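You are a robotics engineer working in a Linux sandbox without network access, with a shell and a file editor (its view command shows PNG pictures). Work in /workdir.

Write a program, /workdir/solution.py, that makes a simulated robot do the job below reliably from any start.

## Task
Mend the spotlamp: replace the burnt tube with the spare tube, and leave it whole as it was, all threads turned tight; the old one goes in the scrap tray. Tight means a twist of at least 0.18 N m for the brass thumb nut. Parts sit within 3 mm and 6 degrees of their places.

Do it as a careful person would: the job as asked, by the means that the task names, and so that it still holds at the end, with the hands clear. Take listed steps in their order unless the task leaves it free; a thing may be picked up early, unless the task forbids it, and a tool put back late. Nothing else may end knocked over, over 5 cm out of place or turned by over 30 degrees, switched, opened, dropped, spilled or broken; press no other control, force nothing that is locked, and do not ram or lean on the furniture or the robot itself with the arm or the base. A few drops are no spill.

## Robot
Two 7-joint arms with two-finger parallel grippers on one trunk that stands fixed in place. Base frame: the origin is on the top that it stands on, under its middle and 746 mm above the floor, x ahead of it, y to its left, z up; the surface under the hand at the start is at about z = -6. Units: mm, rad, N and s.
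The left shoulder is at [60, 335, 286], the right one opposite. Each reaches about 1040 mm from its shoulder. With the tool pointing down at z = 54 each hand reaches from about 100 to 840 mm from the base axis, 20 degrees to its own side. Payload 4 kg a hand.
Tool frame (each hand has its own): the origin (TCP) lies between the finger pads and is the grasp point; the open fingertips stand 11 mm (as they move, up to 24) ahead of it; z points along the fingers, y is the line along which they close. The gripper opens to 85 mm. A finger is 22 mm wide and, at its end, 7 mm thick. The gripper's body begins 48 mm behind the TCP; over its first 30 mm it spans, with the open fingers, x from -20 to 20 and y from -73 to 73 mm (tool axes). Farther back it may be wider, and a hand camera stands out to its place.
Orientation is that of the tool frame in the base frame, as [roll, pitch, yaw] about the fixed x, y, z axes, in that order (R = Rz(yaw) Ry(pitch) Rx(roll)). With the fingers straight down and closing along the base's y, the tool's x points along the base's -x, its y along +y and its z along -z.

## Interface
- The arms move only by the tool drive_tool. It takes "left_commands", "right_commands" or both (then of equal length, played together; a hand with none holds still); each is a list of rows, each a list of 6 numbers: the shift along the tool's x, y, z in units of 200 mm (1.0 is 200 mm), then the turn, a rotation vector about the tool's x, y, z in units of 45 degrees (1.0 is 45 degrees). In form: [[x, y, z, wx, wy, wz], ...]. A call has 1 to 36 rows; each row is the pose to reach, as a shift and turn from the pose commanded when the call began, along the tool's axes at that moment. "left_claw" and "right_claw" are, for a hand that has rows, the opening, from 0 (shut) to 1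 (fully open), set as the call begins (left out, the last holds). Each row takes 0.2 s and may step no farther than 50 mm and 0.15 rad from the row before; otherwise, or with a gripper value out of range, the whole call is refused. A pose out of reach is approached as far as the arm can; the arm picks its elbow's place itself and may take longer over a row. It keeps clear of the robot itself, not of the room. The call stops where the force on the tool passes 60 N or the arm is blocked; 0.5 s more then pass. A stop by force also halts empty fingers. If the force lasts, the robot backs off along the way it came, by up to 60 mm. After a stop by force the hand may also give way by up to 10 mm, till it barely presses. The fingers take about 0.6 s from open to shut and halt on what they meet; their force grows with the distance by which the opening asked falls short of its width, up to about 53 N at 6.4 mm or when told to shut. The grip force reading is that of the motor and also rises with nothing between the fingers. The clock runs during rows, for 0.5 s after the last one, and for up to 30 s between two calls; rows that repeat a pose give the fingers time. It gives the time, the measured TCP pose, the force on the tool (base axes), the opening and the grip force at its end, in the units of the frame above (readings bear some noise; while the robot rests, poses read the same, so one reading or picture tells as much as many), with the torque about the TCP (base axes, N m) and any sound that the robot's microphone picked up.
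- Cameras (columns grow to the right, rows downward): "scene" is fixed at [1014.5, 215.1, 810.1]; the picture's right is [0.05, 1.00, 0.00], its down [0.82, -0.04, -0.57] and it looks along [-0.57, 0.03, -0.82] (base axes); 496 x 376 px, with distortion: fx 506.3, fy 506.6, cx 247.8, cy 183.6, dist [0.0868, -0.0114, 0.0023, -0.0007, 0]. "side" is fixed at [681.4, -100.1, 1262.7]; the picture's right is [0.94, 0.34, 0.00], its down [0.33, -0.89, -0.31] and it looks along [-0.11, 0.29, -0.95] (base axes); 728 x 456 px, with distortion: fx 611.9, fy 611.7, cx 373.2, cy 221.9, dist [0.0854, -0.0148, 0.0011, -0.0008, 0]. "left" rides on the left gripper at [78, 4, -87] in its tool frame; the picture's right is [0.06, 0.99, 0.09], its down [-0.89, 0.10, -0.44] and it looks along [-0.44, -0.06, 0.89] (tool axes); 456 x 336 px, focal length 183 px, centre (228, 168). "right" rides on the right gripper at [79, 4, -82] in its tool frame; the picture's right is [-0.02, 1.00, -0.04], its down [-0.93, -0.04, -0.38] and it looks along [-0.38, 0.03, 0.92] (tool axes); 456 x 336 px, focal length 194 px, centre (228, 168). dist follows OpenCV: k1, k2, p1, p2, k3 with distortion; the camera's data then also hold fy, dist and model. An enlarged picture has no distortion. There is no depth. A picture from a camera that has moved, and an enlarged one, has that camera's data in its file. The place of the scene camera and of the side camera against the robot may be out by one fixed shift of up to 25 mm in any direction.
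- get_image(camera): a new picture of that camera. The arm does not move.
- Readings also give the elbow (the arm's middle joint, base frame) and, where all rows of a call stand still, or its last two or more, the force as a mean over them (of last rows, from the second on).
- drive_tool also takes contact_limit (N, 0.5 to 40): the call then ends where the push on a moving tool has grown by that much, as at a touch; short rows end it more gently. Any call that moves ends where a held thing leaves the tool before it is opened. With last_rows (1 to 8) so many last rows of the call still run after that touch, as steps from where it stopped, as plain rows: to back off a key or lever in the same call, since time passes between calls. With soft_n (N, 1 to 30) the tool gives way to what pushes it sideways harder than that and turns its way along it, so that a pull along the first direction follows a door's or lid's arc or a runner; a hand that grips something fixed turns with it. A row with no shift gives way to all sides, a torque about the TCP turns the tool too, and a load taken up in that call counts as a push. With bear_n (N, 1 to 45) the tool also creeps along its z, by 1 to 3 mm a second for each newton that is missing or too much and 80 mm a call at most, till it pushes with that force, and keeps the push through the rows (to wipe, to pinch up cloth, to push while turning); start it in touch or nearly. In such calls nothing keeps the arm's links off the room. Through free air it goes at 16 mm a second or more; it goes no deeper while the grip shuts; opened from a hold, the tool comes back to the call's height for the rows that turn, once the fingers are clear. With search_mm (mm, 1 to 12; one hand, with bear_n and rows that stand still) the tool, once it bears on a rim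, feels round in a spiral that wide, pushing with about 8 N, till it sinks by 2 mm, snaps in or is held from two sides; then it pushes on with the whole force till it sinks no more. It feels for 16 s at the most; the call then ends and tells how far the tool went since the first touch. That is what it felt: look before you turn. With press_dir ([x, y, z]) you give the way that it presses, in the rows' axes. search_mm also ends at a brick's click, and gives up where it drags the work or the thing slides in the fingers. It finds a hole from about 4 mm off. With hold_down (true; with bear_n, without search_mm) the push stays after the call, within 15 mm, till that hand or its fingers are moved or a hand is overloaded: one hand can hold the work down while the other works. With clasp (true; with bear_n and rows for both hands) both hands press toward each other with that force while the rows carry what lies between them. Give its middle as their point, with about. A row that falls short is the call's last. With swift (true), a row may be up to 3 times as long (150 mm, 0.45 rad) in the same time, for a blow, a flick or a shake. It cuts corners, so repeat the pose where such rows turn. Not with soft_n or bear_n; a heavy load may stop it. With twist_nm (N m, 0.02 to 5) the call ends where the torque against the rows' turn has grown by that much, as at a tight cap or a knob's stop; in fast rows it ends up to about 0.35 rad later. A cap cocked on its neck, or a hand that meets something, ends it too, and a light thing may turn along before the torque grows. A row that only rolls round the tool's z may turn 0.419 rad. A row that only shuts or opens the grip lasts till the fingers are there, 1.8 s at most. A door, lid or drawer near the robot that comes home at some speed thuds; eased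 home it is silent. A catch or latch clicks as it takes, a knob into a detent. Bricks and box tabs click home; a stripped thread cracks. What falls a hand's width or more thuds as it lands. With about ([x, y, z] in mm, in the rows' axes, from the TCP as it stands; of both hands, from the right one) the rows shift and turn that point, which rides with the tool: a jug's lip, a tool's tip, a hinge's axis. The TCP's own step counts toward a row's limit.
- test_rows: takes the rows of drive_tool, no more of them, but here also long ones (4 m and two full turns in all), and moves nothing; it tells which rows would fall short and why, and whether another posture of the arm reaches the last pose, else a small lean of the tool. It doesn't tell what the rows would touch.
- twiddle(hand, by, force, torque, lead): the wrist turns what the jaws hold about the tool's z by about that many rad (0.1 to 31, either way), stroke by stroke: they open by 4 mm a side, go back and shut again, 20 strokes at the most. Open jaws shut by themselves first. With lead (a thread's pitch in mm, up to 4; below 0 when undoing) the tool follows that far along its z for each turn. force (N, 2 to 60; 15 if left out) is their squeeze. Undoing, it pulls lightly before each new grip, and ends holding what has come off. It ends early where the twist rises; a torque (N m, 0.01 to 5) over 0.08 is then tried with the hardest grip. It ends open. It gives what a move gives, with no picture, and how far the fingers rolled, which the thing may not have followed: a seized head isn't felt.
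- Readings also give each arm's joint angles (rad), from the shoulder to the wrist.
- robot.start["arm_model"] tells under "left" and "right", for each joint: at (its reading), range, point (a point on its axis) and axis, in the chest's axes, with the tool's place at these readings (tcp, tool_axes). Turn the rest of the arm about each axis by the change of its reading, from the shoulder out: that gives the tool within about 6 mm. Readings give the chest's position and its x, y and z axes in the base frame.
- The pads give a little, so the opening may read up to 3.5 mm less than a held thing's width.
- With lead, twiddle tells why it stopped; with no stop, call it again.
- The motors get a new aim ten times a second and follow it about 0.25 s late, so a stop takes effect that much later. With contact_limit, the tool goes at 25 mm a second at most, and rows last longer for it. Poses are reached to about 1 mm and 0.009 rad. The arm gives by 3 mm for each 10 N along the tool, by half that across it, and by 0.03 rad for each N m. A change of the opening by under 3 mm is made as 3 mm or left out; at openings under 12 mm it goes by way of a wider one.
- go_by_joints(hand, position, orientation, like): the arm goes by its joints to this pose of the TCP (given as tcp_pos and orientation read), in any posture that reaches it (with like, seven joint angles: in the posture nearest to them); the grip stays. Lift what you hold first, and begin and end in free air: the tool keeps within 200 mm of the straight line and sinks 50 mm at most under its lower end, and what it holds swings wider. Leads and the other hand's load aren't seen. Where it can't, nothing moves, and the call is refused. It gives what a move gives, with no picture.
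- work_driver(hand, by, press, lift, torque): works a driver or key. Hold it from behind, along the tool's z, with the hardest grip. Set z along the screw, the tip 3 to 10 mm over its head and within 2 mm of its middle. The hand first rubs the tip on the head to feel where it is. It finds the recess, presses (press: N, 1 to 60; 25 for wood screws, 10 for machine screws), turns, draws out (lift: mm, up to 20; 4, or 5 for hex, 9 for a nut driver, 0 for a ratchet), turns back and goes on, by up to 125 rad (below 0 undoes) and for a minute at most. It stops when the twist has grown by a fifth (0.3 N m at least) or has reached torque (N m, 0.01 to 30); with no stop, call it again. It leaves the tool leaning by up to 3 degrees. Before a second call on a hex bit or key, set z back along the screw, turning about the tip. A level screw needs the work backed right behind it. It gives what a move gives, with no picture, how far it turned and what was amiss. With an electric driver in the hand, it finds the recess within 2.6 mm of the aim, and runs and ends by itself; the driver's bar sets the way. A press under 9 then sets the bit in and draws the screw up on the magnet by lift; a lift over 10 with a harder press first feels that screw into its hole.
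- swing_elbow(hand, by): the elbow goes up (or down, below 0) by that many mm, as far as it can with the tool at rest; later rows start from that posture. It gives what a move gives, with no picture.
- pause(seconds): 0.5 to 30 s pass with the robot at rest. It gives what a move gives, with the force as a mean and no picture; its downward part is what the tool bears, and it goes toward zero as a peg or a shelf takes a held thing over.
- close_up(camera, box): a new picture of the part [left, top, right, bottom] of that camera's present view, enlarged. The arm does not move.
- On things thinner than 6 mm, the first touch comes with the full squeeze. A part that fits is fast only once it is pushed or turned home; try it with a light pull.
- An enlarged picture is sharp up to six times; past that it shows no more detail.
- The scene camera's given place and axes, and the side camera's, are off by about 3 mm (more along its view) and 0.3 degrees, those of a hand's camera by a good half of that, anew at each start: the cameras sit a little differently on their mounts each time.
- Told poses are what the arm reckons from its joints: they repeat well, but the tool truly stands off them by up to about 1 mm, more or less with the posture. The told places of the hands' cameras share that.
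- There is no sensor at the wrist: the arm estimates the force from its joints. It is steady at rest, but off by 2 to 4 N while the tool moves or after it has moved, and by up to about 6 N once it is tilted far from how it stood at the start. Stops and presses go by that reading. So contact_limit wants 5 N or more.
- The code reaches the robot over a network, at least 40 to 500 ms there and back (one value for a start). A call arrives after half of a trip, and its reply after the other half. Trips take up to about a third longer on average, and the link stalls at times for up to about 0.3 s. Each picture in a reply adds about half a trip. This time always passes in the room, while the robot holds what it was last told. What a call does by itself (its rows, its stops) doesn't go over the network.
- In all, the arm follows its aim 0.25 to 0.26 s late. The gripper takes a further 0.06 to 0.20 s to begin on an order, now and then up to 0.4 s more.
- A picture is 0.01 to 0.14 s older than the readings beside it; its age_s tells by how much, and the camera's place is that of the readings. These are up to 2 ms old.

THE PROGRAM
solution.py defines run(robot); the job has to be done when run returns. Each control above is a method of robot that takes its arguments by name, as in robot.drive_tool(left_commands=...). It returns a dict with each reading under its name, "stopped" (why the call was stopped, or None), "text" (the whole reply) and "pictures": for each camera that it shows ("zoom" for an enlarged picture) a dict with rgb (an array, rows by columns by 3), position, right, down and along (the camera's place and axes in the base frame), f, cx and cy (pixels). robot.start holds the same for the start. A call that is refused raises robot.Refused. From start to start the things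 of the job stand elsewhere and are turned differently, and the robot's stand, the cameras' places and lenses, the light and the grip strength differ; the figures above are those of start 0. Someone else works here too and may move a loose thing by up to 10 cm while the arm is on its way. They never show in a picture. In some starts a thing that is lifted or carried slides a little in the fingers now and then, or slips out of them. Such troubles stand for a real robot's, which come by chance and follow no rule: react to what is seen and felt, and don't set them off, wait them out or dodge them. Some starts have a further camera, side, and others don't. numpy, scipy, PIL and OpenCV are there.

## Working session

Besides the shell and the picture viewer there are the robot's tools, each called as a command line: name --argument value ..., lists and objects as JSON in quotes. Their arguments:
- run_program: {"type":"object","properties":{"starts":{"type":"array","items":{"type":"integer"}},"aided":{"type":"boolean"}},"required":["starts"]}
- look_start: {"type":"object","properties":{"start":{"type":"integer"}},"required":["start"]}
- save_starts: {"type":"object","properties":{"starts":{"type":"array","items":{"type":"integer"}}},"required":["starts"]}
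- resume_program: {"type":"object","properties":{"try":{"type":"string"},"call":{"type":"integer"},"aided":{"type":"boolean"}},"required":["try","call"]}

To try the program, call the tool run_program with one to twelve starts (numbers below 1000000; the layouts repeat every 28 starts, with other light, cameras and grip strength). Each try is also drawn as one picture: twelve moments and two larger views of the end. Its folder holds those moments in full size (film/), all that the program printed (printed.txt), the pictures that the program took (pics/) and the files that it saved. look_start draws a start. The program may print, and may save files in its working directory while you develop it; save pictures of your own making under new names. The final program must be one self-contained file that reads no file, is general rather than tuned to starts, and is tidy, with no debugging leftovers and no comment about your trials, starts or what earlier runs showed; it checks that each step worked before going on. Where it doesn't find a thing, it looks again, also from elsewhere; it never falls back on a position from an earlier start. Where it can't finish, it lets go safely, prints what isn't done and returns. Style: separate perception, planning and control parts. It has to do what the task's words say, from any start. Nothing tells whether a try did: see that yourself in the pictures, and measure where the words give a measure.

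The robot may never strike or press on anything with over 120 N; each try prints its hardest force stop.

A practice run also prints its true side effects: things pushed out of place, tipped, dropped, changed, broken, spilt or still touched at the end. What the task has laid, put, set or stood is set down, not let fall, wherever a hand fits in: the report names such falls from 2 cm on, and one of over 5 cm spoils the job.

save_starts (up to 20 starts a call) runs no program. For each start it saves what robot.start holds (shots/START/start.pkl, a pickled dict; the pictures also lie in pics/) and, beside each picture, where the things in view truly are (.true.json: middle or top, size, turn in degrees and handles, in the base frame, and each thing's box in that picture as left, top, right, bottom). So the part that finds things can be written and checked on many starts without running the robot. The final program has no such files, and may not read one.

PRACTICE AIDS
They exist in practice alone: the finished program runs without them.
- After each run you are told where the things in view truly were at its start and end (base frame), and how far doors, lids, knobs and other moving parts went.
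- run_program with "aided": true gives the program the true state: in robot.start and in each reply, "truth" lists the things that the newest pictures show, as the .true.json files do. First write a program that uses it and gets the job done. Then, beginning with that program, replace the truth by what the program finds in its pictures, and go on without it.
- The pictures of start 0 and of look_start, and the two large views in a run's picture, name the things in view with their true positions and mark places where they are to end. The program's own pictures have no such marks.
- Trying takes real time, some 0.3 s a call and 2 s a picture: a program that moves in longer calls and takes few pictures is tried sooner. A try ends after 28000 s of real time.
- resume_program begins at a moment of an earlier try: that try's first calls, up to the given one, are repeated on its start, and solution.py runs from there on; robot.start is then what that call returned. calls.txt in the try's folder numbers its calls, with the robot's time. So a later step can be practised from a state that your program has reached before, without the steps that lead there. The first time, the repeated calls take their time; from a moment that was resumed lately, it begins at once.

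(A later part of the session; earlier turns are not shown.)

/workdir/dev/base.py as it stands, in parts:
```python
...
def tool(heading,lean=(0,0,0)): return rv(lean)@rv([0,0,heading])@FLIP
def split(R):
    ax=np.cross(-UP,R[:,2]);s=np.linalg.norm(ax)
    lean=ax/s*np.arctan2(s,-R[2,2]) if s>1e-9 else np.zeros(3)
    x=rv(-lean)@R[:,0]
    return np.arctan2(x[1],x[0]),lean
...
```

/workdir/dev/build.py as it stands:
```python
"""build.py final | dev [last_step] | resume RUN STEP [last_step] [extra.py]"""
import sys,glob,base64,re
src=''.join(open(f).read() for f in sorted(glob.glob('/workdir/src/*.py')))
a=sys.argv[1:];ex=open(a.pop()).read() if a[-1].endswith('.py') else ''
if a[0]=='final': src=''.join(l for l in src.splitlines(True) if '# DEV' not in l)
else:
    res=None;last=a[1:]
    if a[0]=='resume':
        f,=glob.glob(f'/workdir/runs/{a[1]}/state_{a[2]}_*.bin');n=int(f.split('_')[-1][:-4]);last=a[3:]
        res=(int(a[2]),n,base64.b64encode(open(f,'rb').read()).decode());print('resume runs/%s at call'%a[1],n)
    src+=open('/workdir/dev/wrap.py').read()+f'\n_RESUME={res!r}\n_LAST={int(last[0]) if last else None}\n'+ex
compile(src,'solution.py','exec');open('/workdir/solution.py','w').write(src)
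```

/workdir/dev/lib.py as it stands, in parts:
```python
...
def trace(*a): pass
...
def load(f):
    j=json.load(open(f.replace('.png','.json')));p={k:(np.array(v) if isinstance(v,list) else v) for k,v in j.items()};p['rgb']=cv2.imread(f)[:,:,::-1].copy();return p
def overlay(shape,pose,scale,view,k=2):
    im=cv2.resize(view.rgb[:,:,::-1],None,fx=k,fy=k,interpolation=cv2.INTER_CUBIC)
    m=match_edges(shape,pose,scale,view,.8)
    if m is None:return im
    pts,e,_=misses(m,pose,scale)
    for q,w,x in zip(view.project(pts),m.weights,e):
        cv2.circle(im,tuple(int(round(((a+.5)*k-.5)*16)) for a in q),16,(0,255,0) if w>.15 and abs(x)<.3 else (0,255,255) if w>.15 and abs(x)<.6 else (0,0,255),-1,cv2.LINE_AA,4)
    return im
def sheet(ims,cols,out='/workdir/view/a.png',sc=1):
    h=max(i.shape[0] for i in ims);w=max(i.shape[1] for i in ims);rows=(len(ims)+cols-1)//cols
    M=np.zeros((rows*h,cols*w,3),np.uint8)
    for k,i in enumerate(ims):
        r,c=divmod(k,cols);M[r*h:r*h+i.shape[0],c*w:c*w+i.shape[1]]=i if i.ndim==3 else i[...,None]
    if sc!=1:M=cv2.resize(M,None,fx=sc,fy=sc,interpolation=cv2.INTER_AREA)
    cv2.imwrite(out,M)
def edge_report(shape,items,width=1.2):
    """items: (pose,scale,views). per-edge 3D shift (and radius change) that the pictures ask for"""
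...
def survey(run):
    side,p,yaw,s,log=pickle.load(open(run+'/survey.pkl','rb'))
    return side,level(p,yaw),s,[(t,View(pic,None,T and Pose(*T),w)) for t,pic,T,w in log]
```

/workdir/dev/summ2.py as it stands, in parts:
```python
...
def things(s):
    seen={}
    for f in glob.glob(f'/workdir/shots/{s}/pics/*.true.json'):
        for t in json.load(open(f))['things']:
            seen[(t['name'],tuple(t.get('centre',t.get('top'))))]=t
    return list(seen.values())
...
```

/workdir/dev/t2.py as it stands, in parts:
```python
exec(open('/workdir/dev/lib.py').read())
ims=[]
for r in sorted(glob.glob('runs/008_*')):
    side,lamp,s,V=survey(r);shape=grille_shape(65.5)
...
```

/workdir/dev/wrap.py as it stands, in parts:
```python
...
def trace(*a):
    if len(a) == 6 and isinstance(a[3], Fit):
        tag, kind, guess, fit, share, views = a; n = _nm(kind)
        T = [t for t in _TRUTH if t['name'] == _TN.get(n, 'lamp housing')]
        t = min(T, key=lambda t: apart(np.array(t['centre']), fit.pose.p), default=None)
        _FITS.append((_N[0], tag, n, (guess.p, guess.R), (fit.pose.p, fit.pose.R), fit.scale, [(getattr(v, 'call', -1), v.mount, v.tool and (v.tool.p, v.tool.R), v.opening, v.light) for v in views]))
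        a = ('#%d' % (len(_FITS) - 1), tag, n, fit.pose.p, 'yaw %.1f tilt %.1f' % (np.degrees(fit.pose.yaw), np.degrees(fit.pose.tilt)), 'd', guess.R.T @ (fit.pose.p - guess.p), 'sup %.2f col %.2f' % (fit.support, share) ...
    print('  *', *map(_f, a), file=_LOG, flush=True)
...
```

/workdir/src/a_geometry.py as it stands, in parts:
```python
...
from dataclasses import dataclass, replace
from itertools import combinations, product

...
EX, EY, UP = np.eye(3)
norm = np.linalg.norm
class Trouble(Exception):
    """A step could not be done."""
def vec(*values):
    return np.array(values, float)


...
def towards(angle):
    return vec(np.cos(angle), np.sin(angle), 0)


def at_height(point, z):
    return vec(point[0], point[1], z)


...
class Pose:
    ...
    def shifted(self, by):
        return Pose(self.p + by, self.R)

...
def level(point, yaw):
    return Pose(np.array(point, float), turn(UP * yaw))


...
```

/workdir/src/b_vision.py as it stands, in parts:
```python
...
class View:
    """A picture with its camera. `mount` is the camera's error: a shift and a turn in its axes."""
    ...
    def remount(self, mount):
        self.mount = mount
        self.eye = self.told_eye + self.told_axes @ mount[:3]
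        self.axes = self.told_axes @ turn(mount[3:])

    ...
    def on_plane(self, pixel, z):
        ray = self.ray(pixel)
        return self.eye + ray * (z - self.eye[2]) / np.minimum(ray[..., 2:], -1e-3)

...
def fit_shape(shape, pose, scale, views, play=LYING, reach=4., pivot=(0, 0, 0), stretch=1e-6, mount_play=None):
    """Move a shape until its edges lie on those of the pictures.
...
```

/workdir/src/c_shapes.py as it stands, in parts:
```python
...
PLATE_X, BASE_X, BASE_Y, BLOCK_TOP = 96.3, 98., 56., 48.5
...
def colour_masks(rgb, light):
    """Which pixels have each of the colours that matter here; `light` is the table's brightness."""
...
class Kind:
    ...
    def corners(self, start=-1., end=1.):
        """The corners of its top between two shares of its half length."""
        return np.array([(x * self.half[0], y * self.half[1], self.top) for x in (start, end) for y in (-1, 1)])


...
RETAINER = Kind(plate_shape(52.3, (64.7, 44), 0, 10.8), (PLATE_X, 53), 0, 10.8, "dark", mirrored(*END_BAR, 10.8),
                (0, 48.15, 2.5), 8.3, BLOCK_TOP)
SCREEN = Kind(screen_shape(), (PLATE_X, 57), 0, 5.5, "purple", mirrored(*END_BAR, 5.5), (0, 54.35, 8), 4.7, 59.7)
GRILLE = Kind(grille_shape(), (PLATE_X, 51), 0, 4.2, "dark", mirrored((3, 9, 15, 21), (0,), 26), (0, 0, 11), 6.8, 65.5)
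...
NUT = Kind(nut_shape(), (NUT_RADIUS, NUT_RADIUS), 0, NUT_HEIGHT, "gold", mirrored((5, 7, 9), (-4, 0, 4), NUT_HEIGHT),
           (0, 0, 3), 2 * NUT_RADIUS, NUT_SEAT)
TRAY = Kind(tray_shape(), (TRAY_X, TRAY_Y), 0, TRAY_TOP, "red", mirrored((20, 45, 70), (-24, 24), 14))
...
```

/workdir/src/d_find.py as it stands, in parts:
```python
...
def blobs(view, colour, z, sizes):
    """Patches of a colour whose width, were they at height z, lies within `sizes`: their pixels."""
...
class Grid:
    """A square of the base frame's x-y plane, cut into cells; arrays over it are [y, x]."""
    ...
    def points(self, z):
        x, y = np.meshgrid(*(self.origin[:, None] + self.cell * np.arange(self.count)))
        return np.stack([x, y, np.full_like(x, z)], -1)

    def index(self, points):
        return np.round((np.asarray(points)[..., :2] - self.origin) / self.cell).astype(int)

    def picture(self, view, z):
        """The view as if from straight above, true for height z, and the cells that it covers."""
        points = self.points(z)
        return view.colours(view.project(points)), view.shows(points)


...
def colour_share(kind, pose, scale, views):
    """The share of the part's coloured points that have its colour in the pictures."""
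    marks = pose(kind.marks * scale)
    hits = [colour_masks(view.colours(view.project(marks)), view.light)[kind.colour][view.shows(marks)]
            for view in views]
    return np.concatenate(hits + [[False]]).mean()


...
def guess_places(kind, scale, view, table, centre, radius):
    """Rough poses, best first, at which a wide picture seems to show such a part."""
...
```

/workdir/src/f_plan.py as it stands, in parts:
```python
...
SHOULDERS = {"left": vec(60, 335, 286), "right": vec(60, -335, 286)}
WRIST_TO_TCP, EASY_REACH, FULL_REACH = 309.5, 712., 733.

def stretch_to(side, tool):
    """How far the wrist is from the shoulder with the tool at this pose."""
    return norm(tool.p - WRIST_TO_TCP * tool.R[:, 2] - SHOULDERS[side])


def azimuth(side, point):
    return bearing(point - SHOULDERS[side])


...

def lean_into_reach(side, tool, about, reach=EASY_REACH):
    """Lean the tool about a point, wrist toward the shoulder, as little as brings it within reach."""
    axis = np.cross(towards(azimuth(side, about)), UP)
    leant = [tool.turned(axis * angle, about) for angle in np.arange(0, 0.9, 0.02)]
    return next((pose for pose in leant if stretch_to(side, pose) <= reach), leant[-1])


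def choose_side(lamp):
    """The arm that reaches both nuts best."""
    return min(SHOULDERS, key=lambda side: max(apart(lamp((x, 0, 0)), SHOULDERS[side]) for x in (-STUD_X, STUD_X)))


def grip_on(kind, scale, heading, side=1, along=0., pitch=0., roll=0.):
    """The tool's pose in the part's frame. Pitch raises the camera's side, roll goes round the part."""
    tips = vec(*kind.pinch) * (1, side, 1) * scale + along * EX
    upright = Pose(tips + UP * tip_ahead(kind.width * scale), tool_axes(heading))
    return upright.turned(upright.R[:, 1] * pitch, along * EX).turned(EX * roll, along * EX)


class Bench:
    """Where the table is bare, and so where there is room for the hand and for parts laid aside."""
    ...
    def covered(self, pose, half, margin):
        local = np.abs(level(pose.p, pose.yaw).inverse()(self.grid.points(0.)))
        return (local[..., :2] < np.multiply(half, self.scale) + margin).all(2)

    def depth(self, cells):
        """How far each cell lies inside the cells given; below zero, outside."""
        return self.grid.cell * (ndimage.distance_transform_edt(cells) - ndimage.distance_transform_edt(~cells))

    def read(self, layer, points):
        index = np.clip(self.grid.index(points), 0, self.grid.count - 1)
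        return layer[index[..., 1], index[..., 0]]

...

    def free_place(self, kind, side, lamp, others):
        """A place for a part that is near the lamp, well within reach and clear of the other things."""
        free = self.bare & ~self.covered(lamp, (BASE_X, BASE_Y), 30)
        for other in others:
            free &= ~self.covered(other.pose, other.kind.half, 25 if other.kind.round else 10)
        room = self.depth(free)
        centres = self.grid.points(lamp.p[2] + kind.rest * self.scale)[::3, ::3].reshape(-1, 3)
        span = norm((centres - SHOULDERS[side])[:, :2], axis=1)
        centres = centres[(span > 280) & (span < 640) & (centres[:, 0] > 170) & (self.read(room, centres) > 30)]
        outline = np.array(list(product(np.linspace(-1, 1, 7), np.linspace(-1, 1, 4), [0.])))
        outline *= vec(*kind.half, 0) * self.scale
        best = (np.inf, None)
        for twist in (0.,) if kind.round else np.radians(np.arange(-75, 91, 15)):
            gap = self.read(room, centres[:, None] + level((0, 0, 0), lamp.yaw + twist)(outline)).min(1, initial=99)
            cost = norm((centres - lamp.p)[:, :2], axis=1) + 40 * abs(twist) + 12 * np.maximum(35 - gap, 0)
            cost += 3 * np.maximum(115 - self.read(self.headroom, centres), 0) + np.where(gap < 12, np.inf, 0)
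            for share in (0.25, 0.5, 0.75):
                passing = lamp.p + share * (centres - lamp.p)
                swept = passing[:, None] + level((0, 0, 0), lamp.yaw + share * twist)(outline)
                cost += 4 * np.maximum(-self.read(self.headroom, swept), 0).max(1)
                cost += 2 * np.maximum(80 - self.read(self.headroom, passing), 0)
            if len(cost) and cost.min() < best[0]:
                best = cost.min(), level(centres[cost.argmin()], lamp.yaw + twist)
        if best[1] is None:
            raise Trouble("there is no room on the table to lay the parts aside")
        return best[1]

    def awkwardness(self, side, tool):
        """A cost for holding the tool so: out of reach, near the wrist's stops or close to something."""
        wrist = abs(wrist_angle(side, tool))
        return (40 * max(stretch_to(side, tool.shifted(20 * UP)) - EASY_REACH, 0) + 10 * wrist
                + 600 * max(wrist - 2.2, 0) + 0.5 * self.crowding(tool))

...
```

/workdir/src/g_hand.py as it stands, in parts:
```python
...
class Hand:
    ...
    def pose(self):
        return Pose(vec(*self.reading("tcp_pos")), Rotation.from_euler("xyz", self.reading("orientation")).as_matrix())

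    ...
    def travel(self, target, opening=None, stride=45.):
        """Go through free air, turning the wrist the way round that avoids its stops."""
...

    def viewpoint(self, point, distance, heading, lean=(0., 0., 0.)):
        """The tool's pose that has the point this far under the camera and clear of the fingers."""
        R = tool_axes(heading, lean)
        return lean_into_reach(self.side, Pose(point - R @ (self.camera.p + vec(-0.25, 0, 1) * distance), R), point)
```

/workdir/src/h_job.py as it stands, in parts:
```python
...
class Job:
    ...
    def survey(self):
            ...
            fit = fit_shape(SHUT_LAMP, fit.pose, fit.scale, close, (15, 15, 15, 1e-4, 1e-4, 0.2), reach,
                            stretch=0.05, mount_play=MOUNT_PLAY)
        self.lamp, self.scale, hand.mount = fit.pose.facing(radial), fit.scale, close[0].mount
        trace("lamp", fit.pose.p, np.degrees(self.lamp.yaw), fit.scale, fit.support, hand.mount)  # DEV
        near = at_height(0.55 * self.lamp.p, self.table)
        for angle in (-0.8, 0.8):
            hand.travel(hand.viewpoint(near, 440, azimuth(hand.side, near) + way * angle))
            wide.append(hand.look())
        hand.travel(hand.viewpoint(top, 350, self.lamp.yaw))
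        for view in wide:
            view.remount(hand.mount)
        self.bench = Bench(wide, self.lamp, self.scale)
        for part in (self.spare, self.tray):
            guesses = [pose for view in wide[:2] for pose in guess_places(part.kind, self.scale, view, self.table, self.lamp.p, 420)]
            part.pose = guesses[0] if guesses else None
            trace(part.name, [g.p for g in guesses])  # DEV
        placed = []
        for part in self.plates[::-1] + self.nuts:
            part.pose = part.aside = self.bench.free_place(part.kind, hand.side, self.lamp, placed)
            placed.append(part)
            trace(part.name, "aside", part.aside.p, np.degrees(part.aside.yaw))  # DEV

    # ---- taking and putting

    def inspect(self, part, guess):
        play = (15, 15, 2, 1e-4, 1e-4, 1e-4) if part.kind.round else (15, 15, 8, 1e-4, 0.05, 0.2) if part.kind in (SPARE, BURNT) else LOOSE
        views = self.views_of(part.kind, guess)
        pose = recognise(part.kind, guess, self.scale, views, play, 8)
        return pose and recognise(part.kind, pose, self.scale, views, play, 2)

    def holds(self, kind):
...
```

View /workdir/shots/20/pics/000_scene.png

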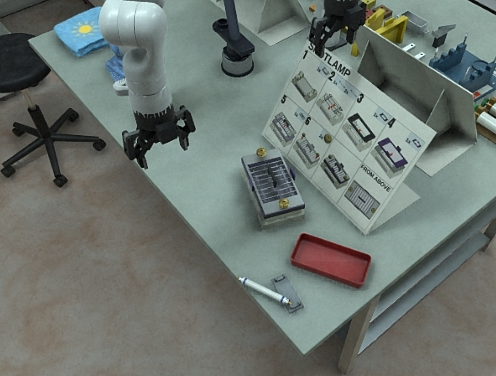

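```bash
cd /workdir && python3 - <<'E'
import re
L=open('runs/009_start20/log.txt').read().split('\n')
seen={}
for l in L:
    if l.startswith('   '):
        k=re.sub(r'[\d.]+','#',l.strip())
        if k not in seen: seen[k]=(len(seen),l)
        print(seen[k][0],end=' ')
    else: print('\n'+l,end='  ')
for v in seen.values(): print(v)
E
```

```text
0 190 [ 250. -335.]  0 1 1 2 1 
0 220 [ 280. -335.]  0 1 3 2 1 
0 250 [ 310. -335.]  4 4 4 4 4 
0 300 [ 360. -335.]  4 4 4 4 4 
0 380 [ 440. -335.]  4 4 4 4 4 
30 190 [ 225. -240.]  5 6 1 5 5 
30 220 [ 251. -225.]  0 6 3 1 1 
30 250 [ 277. -210.]  4 4 4 4 4 
30 300 [ 320. -185.]  4 4 4 4 4 
30 380 [ 389. -145.]  4 4 4 4 4 
60 190 [ 155. -170.]  6 5 6 5 6 
60 220 [ 170. -144.]  7 6 2 1 7 
60 250 [ 185. -118.]  4 4 4 4 4 
60 300 [210. -75.]  4 4 4 4 4 
60 380 [250.  -6.]  4 4 4 4 4 
80 190 [  93. -148.]  6 6 6 5 8 
80 220 [  98. -118.]  7 6 6 1 8 
80 250 [103. -89.]  4 4 4 4 4 
80 300 [112. -40.]  4 4 4 4 9 
80 380 [126.  39.]  4 4 4 4 9 
real 36 s cpu 1  
  (0, '    right hand would fall short: row 3 (row 3: joint 4, 7 at its end (1 is at the shoulder); short by 88.0 mm and 0.0 rad; no clear posture reaches the last pose from here; it does with the tool turned by [-0.209, 0.175, 0.0] rad abou')
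(1, '    right hand would fall short: row 3 (row 3: joint 4 at its end (1 is at the shoulder); short by 88.0 mm and 0.0 rad; no clear posture reaches the last pose from here; it does with the tool turned by [-0.244, 0.105, 0.0] rad about t')
(2, '    right hand would fall short: row 3 (row 3: joint 4 at its end (1 is at the shoulder); short by 88.0 mm and 0.0 rad; no clear posture reaches the last pose from here; it does with the tool turned by [0.087, 0.244, 0.0] rad about th')
(3, '    right hand would fall short: row 3 (row 3: joint 4 at its end (1 is at the shoulder); short by 22.0 mm and 0.0 rad; no clear posture reaches the last pose from here; it does with the tool turned by [0.262, 0.0, 0.0] rad about the ')
(4, '    every row is in reach')
(5, '    right hand would fall short: row 3 (row 3: joint 4 at its end (1 is at the shoulder); short by 104.0 mm and 0.0 rad; no clear posture reaches the last pose from here; it does with the tool turned by [-0.262, 0.052, 0.0] rad about ')
(6, '    right hand would fall short: row 3 (row 3: joint 4 at its end (1 is at the shoulder); short by 104.0 mm and 0.0 rad; no clear posture reaches the last pose from here; it does with the tool turned by [-0.262, -0.017, 0.0] rad about')
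(7, '    right hand would fall short: row 3 (row 3: joint 4, 7 at its end (1 is at the shoulder); short by 52.0 mm and 0.0 rad; no clear posture reaches the last pose from here; it does with the tool turned by [-0.244, -0.087, 0.0] rad abo')
(8, '    right hand would fall short: row 3 (row 3: joint 4 at its end (1 is at the shoulder); short by 99.0 mm and 0.0 rad; no clear posture reaches the last pose from here; it does with the tool turned by [-0.227, -0.14, 0.0] rad about t')
(9, "    right hand would fall short: row 3 (row 3: the arm would meet the robot's body; short by 43.0 mm and 0.0 rad; another posture of the arm reaches the last pose)")
```

```bash
cd /workdir && python3 - <<'E'
import re
p=open('src/f_plan.py').read()
a=p.index('    def free_place(');b=p.index('    def awkwardness(')
p=p[:a]+'''    def places_for(self, kind, side, lamp):
        """Where a part could lie, best first, as rows of x, y, yaw and cost."""
        room = self.depth(self.bare & ~self.covered(lamp, (BASE_X, BASE_Y), 45 if kind.round else 35))
        centres = self.grid.points(lamp.p[2])[::3, ::3].reshape(-1, 3)
        centres = centres[(centres[:, 0] > 130) & (norm(centres, axis=1) > 200) & (self.read(room, centres) > 30)]
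        outline = np.array(list(product(np.linspace(-1, 1, 7), np.linspace(-1, 1, 4), [0.])))
        outline *= vec(*kind.half, 0) * self.scale
        pinches = vec(*kind.pinch) * [(1, 1, 0), (1, -1, 0)] * self.scale
        rows = []
        for twist in (0.,) if kind.round else np.radians(np.arange(-90, 91, 15)):
            turned = level((0, 0, 0), lamp.yaw + twist)
            gap = self.read(room, centres[:, None] + turned(outline)).min(1)
            spans = norm((centres[:, None] + turned(pinches) - SHOULDERS[side])[..., :2], axis=2)
            cost = norm(centres - lamp.p, axis=1) + 40 * abs(twist) + 8 * np.maximum(35 - gap, 0)
            cost += 3 * np.maximum(115 - self.read(self.headroom, centres), 0)
            cost += 1.5 * np.maximum(LEAST_REACH + 35 - spans.min(1), 0)
            for share in (0.25, 0.5, 0.75):
                passing = lamp.p + share * (centres - lamp.p)
                swept = passing[:, None] + level((0, 0, 0), lamp.yaw + share * twist)(outline)
                cost += 4 * np.maximum(-self.read(self.headroom, swept), 0).max(1)
                cost += 2 * np.maximum(80 - self.read(self.headroom, passing), 0)
            fit = (gap > 10) & (spans.max(1) > LEAST_REACH + 5) & (spans.max(1) < EASY_REACH - 30)
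            rows.append(np.column_stack([centres[:, :2], np.full(len(cost), turned.yaw), cost])[fit])
        rows = np.concatenate(rows)
        return rows[np.argsort(rows[:, 3])]

    def lay_out(self, kinds, side, lamp, obstacles):
        """Places for parts that are clear of each other and of the obstacles, given as (kind, pose)."""
        def clear_of(kind, places, taken):
            for other, place in taken:
                halves = (np.multiply(k.half, self.scale) + (20 if k.round else 12) for k in (kind, other))
                places = places[~overlap(places, place, *halves)]
            return places

        fixed = [(kind, (*pose.p[:2], pose.yaw)) for kind, pose in obstacles]
        options = [clear_of(kind, self.places_for(kind, side, lamp), fixed) for kind in kinds]
        layouts = []
        for first in options[0][::len(options[0]) // 200 + 1]:
            taken = [(kinds[0], first)]
            for kind, places in zip(kinds[1:], options[1:]):
                taken += [(kind, place) for place in clear_of(kind, places, taken)[:1]]
            if len(taken) == len(kinds):
                layouts.append(np.array([place for _, place in taken]))
        if not layouts:
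            raise Trouble("there is no room on the table to lay the parts aside")
        best = min(layouts, key=lambda layout: layout[:, 3].sum())
        return [level((x, y, lamp.p[2] + kind.rest * self.scale), yaw) for kind, (x, y, yaw, _) in zip(kinds, best)]

'''+p[b:]
p=p.replace('WRIST_TO_TCP, EASY_REACH, FULL_REACH = 309.5, 712., 733.','WRIST_TO_TCP, LEAST_REACH, EASY_REACH, FULL_REACH = 309.5, 250., 712., 733.')
a=p.index('def lean_into_reach');b=p.index('def choose_side')
p=p[:a]+'''def lean_into_reach(side, tool, about, reach=EASY_REACH):
    """Lean the tool about a point by as little as brings the wrist within the arm's range."""
    axis = np.cross(towards(azimuth(side, about)), UP) * np.sign(stretch_to(side, tool) - 500)
    leant = [tool.turned(axis * angle, about) for angle in np.arange(0, 0.9, 0.02)]
    return next((pose for pose in leant if LEAST_REACH <= stretch_to(side, pose) <= reach), leant[-1])


def overlap(places, place, half, other_half):
    """At which of the places (rows of x, y and yaw) a rectangle meets another one at `place`."""
    offset = (places[:, 0] - place[0]) + 1j * (places[:, 1] - place[1])
    cos, sin = np.abs(np.cos(places[:, 2] - place[2])), np.abs(np.sin(places[:, 2] - place[2]))
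    meets = np.ones(len(places), bool)
    for yaw, own, other in ((places[:, 2], half, other_half), (place[2], other_half, half)):
        local = offset * np.exp(-1j * yaw)
        meets &= np.abs(local.real) < own[0] + other[0] * cos + other[1] * sin
        meets &= np.abs(local.imag) < own[1] + other[0] * sin + other[1] * cos
    return meets


'''+p[b:]
p=p.replace('''        return (40 * max(stretch_to(side, tool.shifted(20 * UP)) - EASY_REACH, 0) + 10 * wrist
''','''        stretch = stretch_to(side, tool.shifted(20 * UP))
        return (40 * max(stretch - EASY_REACH, LEAST_REACH + 10 - stretch, 0) + 10 * wrist
''')
open('src/f_plan.py','w').write(p)
p=open('src/g_hand.py').read()
p=p.replace('''    def viewpoint(''','''    def look_wide(self):
        """All that the camera sees, twice as fine as a plain picture: put together from its quarters."""
        rows, columns = np.array(np.shape(self.lens["rgb"])[:2]) // 2
        tiles = [[self.robot.close_up(camera=self.side, box=[x, y, x + int(columns), y + int(rows)])["pictures"]["zoom"]
                  for x in (0, int(columns))] for y in (0, int(rows))]
        rgb = np.vstack([np.hstack([tile["rgb"] for tile in row]) for row in tiles])
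        return View(dict(tiles[0][0], rgb=rgb), self.mount, self.pose, self.opening, self.light)

    def viewpoint(''')
open('src/g_hand.py','w').write(p)
p=open('src/h_job.py').read()
a=p.index("        hand.travel(hand.viewpoint(top, 350, self.lamp.yaw))");b=p.index('    # ---- taking and putting')
p=p[:a]+'''        hand.travel(hand.viewpoint(top + 130 * radial, 350, out))
        ahead = hand.look_wide()
        cv2.imwrite("ahead.png", ahead.rgb[:, :, ::-1])  # DEV
        for view in wide:
            view.remount(hand.mount)
        self.bench = Bench(wide, self.lamp, self.scale)
        for part in (self.spare, self.tray):
            guesses = guess_places(part.kind, self.scale, ahead, self.table, self.lamp.p, 420)
            part.pose = guesses[0] if guesses else None
            trace(part.name, [g.p for g in guesses])  # DEV
        parts = self.plates + self.nuts
        for part, place in zip(parts, self.bench.lay_out([part.kind for part in parts], hand.side, self.lamp, [(p.kind, p.pose) for p in (self.spare, self.tray)])):
            part.pose = part.aside = place
            trace(part.name, "aside", part.aside.p, np.degrees(part.aside.yaw))  # DEV
        hand.travel(hand.viewpoint(top, 300, self.lamp.yaw))

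'''+p[b:]
open('src/h_job.py','w').write(p)
E
cat > dev/t3.py <<'E'
exec(open('/workdir/dev/lib.py').read())
ims=[]
for r in sorted(glob.glob('runs/008_*')):
    side,lamp,s,V=survey(r);t0=time.time()
    W=[v for t,v in V if t=='over'];B=Bench(W,lamp,s);im=np.dstack([B.bare*120,B.low*120,B.bare*120]).astype(np.uint8)
    K=(GRILLE,SCREEN,RETAINER,NUT,NUT)
    for k,p in zip(K,B.lay_out(K,side,lamp,[])):
        cv2.polylines(im,[B.grid.index(p(k.corners()[[0,1,3,2]]*s))],True,(0,0,255))
    cv2.circle(im,tuple(B.grid.index(SHOULDERS[side])),5,(255,255,0));print(r,time.time()-t0)
    ims.append(im[::-1])
sheet(ims,4)
E
python3 dev/t3.py; python3 dev/build.py dev
```

```text
runs/008_start1 0.8242876529693604
runs/008_start19 0.8920667171478271Traceback (most recent call last):
  File "/workdir/dev/t3.py", line 7, in <module>
    for k,p in zip(K,B.lay_out(K,side,lamp,[])):
                     ~~~~~~~~~^^^^^^^^^^^^^^^^
  File "/workdir/src/f_plan.py", line 124, in lay_out
    raise Trouble("there is no room on the table to lay the parts aside")
Trouble: there is no room on the table to lay the parts aside
```

View /workdir/view/a.png

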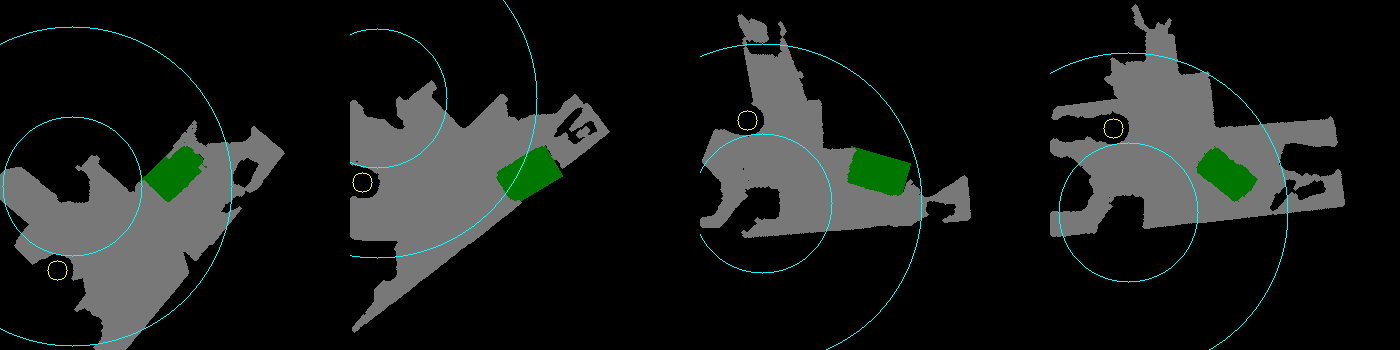

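```bash
cd /workdir && cat > /tmp/v.py <<'E'
exec(open('/workdir/dev/lib.py').read())
side,lamp,s,V=survey('runs/008_start20')
W=[v for t,v in V if t=='over'];B=Bench(W,lamp,s);im=np.dstack([B.bare*120,B.low*120,B.bare*120]).astype(np.uint8)
for k,c in ((SCREEN,(255,0,255)),(GRILLE,(0,0,255))):
    P=B.places_for(k,side,lamp);print(len(P));i=B.grid.index(P);im[i[:,1],i[:,0]]=c
cv2.circle(im,tuple(B.grid.index(SHOULDERS[side])),250//4,(255,255,0))
G=Grid(vec(400,-150),400,1.5);pic=G.picture(W[2],lamp.p[2])[0].astype(np.uint8)[::-1,:,::-1]
sheet([cv2.resize(im[::-1][70:260,20:280],None,fx=2.67,fy=2.67,interpolation=0),pic],2)
E
python3 /tmp/v.py
```

```text
658
229
```

View /workdir/view/a.png

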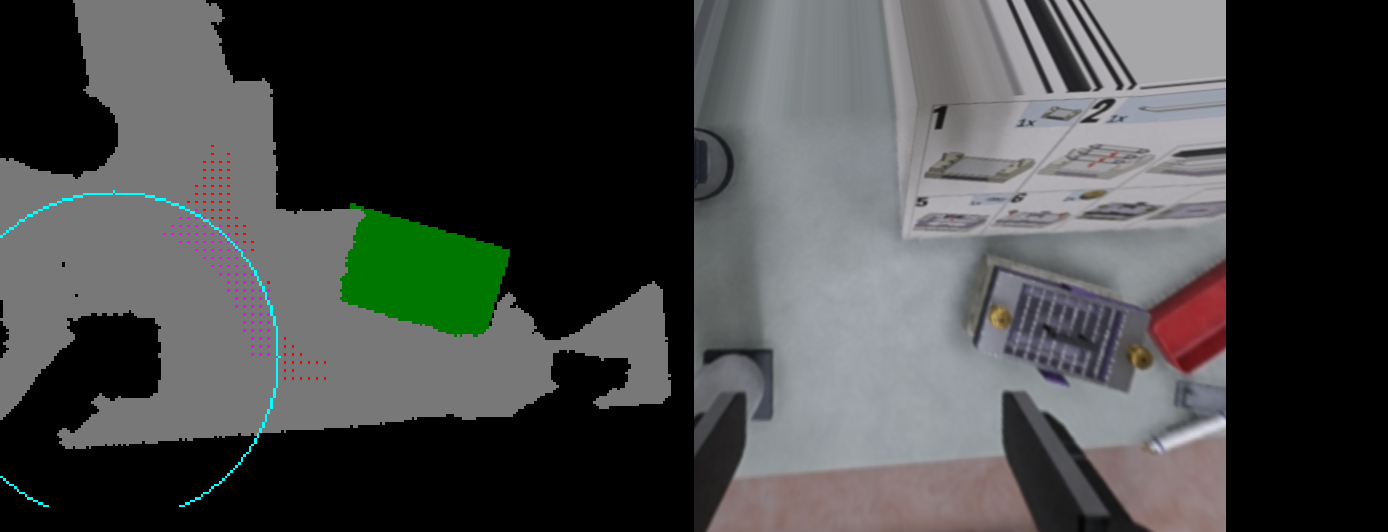

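```bash
cd /workdir && python3 - <<'E'
p=open('src/f_plan.py').read()
p=p.replace('''        for first in options[0][::len(options[0]) // 200 + 1]:
            taken = [(kinds[0], first)]
            for kind, places in zip(kinds[1:], options[1:]):
                taken += [(kind, place) for place in clear_of(kind, places, taken)[:1]]
''','''        for ranks in product(np.linspace(0, 0.99, 20) ** 2, repeat=min(2, len(kinds) - 1)):
            taken = []
            for kind, places, rank in zip_longest(kinds, options, ranks, fillvalue=0):
                places = clear_of(kind, places, taken)
                taken += [(kind, place) for place in places[int(rank * len(places)):][:1]]
''').replace("45 if kind.round else 35","40 if kind.round else 25")
open('src/f_plan.py','w').write(p)
p=open('src/a_geometry.py').read().replace('combinations, product','combinations, product, zip_longest');open('src/a_geometry.py','w').write(p)
E
python3 dev/t3.py; python3 dev/build.py dev
```

```text
runs/008_start1 1.12306809425354
runs/008_start19 1.213968276977539
runs/008_start20 0.625502347946167
runs/008_start9 0.8041732311248779
```

View /workdir/view/a.png

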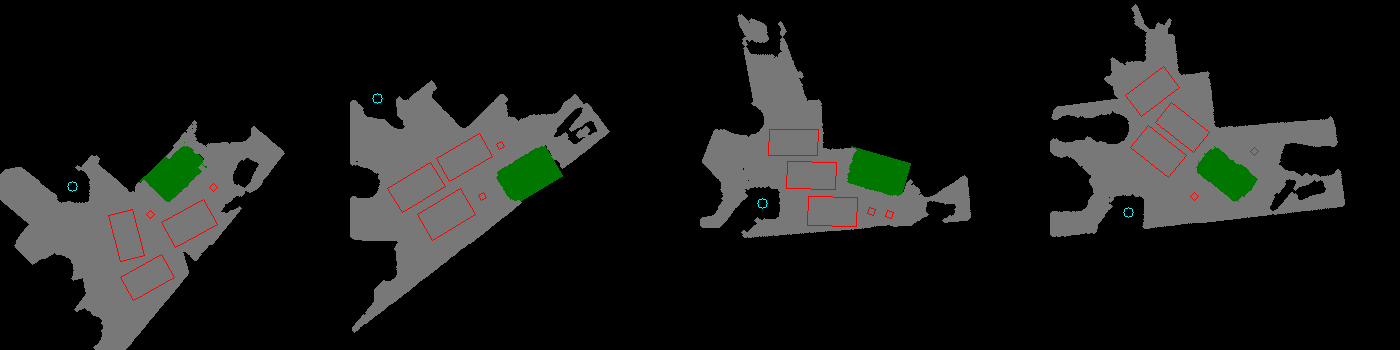

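```bash
cd /workdir && python3 - <<'E'
p=open('src/f_plan.py').read()
p=p.replace('''        centres = centres[(centres[:, 0] > 130) & (norm(centres, axis=1) > 200) & (self.read(room, centres) > 30)]
''','''        past_trunk = norm(np.linspace(at_height(SHOULDERS[side], 0), centres, 12), axis=2).min(0)
        centres = centres[(centres[:, 0] > 130) & (past_trunk > 190) & (self.read(room, centres) > 30)]
''')
open('src/f_plan.py','w').write(p)
E
python3 dev/t3.py; python3 dev/build.py dev
```

```text
runs/008_start1 1.1679267883300781
runs/008_start19 1.1258854866027832
runs/008_start20 0.6552073955535889
runs/008_start9 0.7454488277435303
```

run_program --starts '[0]' --aided true

```text
start 0: the program ran to its end; ended at 40 s after 30 calls; force stops 0; side effects: none; picture: runs/010_start0/film.png
truly, at the start (base frame, mm): lamp housing middle [456.0, 319.0, 35.0], turned 13.0 degrees; tube middle [463.0, 288.0, 34.0], turned 13.0 degrees; spare tube middle [665.0, 380.0, 2.0], turned -56.0 degrees; tube middle [449.0, 350.0, 34.0], turned 13.0 degrees; tube retainer middle [456.0, 319.0, 48.0], turned 13.0 degrees; filter screen middle [456.0, 319.0, 65.0], turned 13.0 degrees; safety grille middle [456.0, 319.0, 74.0], turned 13.0 degrees; brass thumb nut middle [372.0, 300.0, 73.0], turned -147.0 degrees; brass thumb nut middle [541.0, 338.0, 73.0], turned -134.0 degrees; burnt tube middle [456.0, 319.0, 34.0], turned 13.0 degrees; scrap top [579.0, 201.0, -2.0], turned 145.0 degrees; spotlamp leaflet middle [348.0, 508.0, 118.0], turned 41.0 degrees; scrap tray middle [579.0, 201.0, 8.0], turned 145.0 degrees
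truly, at the end (base frame, mm): lamp housing middle [456.0, 319.0, 35.0], turned 13.0 degrees; tube middle [463.0, 288.0, 34.0], turned 13.0 degrees; spare tube middle [665.0, 380.0, 2.0], turned -56.0 degrees; tube middle [449.0, 350.0, 34.0], turned 13.0 degrees; tube retainer middle [456.0, 319.0, 48.0], turned 13.0 degrees; filter screen middle [456.0, 319.0, 65.0], turned 13.0 degrees; safety grille middle [456.0, 319.0, 74.0], turned 13.0 degrees; brass thumb nut middle [372.0, 300.0, 73.0], turned -147.0 degrees; brass thumb nut middle [541.0, 338.0, 73.0], turned -134.0 degrees; burnt tube middle [456.0, 319.0, 34.0], turned 13.0 degrees; scrap top [579.0, 201.0, -2.0], turned 145.0 degrees; scrap tray middle [579.0, 201.0, 8.0], turned 145.0 degrees; tube rest middle [761.0, 355.0, 4.0], turned 9.0 degrees; spotlamp leaflet middle [348.0, 508.0, 118.0], turned 41.0 degrees
 File "solution.py", line 1247, in run
    step(*arguments)
    ~~~~^^^^^^^^^^^^
  File "solution.py", line 1307, in f
    return g(*a)
  File "solution.py", line 1086, in survey
    for part, place in zip(parts, self.bench.lay_out([part.kind for part in parts], hand.side, self.lamp, [(p.kind, p.pose) for p in (self.spare, self.tray)])):
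                                  ~~~~~~~~~~~~~~~~~~^^^^^^^^^^^^^^^^^^^^^^^^^^^^^^^^^^^^^^^^^^^^^^^^^^^^^^^^^^^^^^^^^^^^^^^^^^^^^^^^^^^^^^^^^^^^^^^^^^^^^^^^^^
  File "solution.py", line 806, in lay_out
    fixed = [(kind, (*pose.p[:2], pose.yaw)) for kind, pose in obstacles]
                      ^^^^^^
AttributeError: 'NoneType' object has no attribute 'p'
```

```bash
cd /workdir && cut -c1-220 runs/010_start0/log.txt | head -22; cat > dev/lib2.py <<'E'
exec(open('/workdir/dev/lib.py').read())
def fits(run):
    F,P=pickle.load(open(glob.glob(f'/workdir/runs/{run}*/fits.pkl')[0],'rb'))
    def pic(n): return dict(P[n],rgb=cv2.imdecode(P[n]['rgb'],1)[:,:,::-1].copy())
    def view(n,mount,tool,w,light,wide=False):
        p=pic(n)
        if wide: p=dict(pic(n-3),rgb=np.vstack([np.hstack([pic(n-3)['rgb'],pic(n-2)['rgb']]),np.hstack([pic(n-1)['rgb'],p['rgb']])]))
        return View(p,mount,tool and Pose(*tool),w,light)
    def get(i):
        n,tag,name,g,f,s,vs=F[i];return globals()[name],Pose(*g),Pose(*f),s,[view(*v) for v in vs]
    return F,P,get,view
def show(run,idx,cols=4,k=1):
    F,P,get,_=fits(run);ims=[]
    for i in idx:
        kind,g,f,s,V=get(i);ims+=[overlay(getattr(kind,'shape',kind),f,s,v,k) for v in V]
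    sheet(ims,cols)
if __name__=='__main__' and len(sys.argv)>2 and sys.argv[0].endswith('lib2.py'): show(sys.argv[1],list(map(int,sys.argv[2:])))
E
```

```text
== step 0 survey [] call 0
1 drive r 5  t 1.7 [369.1, 71.1, 380.1] h-180.0 [0.1 0. ] F [0.5, 1.5, -0.5] Tz 0.03 w 85.2 g 0.1 j 2.224  
2 drive r 16  t 5.6 [289.3, -502.7, 415.8] h78.4 [0.1 0.1] F [-0.3, 0.6, -0.2] Tz -0.01 w 85.2 g 0.1 j 1.906  
3 drive l 3  t 6.8 [469.3, 495.3, 359.9] h-180.0 [0.1 0. ] F [0.4, 0.2, 1.0] Tz 0.16 w 85.2 g 0.1 j -2.567  
4 drive l 10  t 9.5 [447.7, 335.9, 330.6] h125.4 [0.1 0.1] F [-0.4, 1.3, -0.7] Tz 0.26 w 85.2 g 0.0 j -2.091  
7 drive l 7  t 13.1 [474.8, 267.2, 142.8] h131.3 [17.1 -0.4] F [0.3, -0.5, 0.6] Tz 0.04 w 85.2 g 0.0 j -2.648  
10 drive l 17  t 17.7 [401.4, 300.6, 143.6] h44.2 [  0.1 -16.9] F [0.1, 0.2, -1.0] Tz 0.26 w 85.2 g 0.0 j -1.049  
13 drive l 17  t 22.2 [433.2, 375.0, 142.6] h-45.3 [-17.6   0. ] F [-0.9, 1.2, -0.1] Tz 0.16 w 85.2 g 0.0 j 0.869  
16 drive l 16  t 26.6 [481.6, 344.4, 155.5] h-132.3 [-0.   0.1] F [-0.6, 0.7, -0.2] Tz 0.37 w 85.2 g 0.0 j 1.703  
19 drive l 7  t 29.1 [452.3, 310.5, 330.8] h-126.5 [ 0.2 -0.1] F [0.2, 0.3, 0.0] Tz 0.12 w 85.2 g 0.0 j 1.738  
  * lamp [456.02 318.65  -4.39] 12.357 1.004 0.876 [-1.17  1.23  3.7  -0.    0.    0.01]
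22 drive l 8  t 32.3 [256.5, 144.9, 349.0] h-85.9 [-0.1 -0.3] F [0.5, -0.6, -0.8] Tz 0.13 w 85.2 g 0.1 j 1.237  
24 drive l 14  t 36.0 [281.7, 183.0, 349.6] h6.1 [-0.1  0.2] F [-0.2, -0.6, -1.5] Tz 0.05 w 85.2 g 0.0 j 0.269  
26 drive l 10  t 38.9 [594.1, 324.3, 329.7] h-0.8 [-0.  0.] F [-0.1, 0.5, 1.0] Tz 0.03 w 85.2 g 0.0 j 0.532  
  * spare tube [array([665.65, 378.83,   7.92])]
  * scrap tray []
Traceback (most recent call last):
  File "solution.py", line 1315, in run
    _run(_Proxy(robot))
    ~~~~^^^^^^^^^^^^^^^
  File "solution.py", line 1247, in run
    step(*arguments)
```

View /workdir/runs/010_start0/ahead.png

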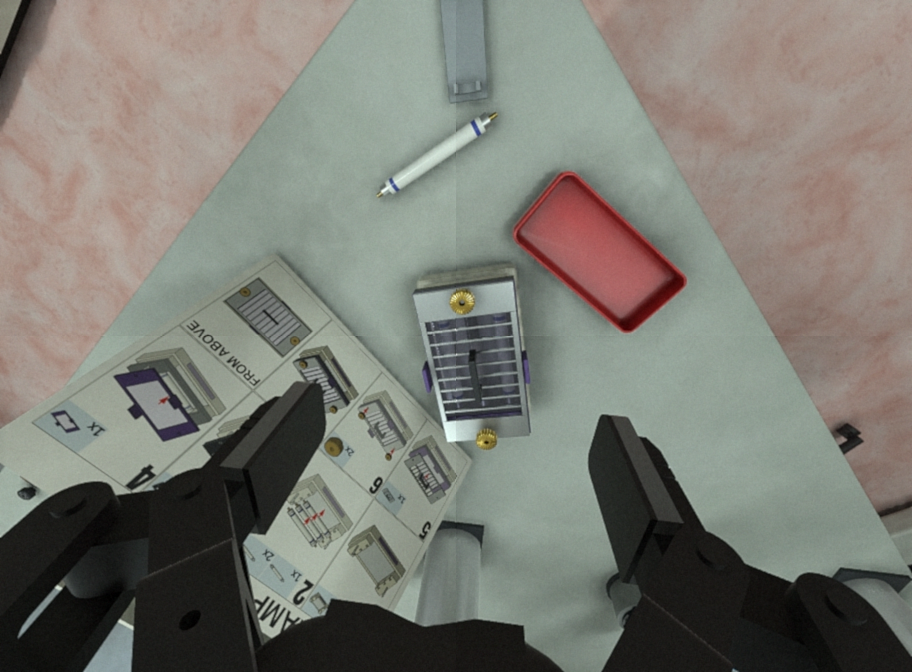

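```bash
cd /workdir && cat > /tmp/v.py <<'E'
exec(open('/workdir/dev/lib2.py').read())
sys.path.insert(0,'dev');from summ2 import things
for s in (0,8,19,20): print([(t['name'],t.get('centre'),t.get('size'),t.get('foot_top_z'),t.get('yaw')) for t in things(s) if t['name'] in('scrap tray','lamp housing')])
F,P,get,view=fits('010')
v=view(30,vec(-1.17,1.23,3.7,0,0,0.005),None,85,None,True);print(v.light)
for px in blobs(v,'red',24,(20,400)): print(len(px),cv2.minAreaRect(v.on_plane(px,16)[:,:2].astype(np.float32)))
g=level((579,201,-4.4),np.radians(145));f=fit_shape(TRAY.shape,g,1.,[v],reach=7.);print(f.pose.p,f.support,colour_share(TRAY,f.pose,1,[v]))
edge_report(TRAY.shape,[(f.pose,1.,[v])],4)
sheet([overlay(TRAY.shape,f.pose,1.,v,2)[320:700,1000:1400],cv2.resize(colour_masks(v.rgb,v.light)['red'].astype(np.uint8)*255,None,fx=2,fy=2)[320:700,1000:1400]],2)
E
python3 /tmp/v.py
```

```text
[('lamp housing', [456.0, 319.0, 35.0], [196.0, 112.0, 81.0], [-6.0, 75.0], 13.0), ('scrap tray', [579.0, 201.0, 8.0], [84.0, 178.0, 28.0], [-6.0, 22.0], 145.0)]
[('lamp housing', [574.0, -79.0, 39.0], [208.0, 119.0, 86.0], [-4.0, 82.0], 69.0)]
[('lamp housing', [655.0, 34.0, 40.0], [207.0, 118.0, 86.0], [-3.0, 83.0], 31.0), ('scrap tray', [681.0, 319.0, 12.0], [89.0, 187.0, 30.0], [-3.0, 26.0], -86.0)]
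[('lamp housing', [515.0, -217.0, 33.0], [205.0, 117.0, 85.0], [-9.0, 76.0], -16.0)]
162.35553
4146 ((578.3753662109375, 198.6316680908203), (181.1027374267578, 83.25489807128906), 54.867584228515625)
[576.14 204.97  -4.4 ] 0.054945054945054944 0.15384615384615385
  1 [-89.    0.   27.5] - d [ 2.88  0.   -0.65] mad 3.13 w 0.00 n 27
  2 [  0. -42.   1.] - d [ 0.  -0.4 -0.1] mad 1.22 w 0.10 n 64
  4 [ 0.  42.  27.5] - d [0.   0.1  0.05] mad 0.95 w 0.03 n 64
  5 [89.   0.  27.5] - d [ 0.51 -0.    0.12] mad 0.90 w 0.30 n 27
```

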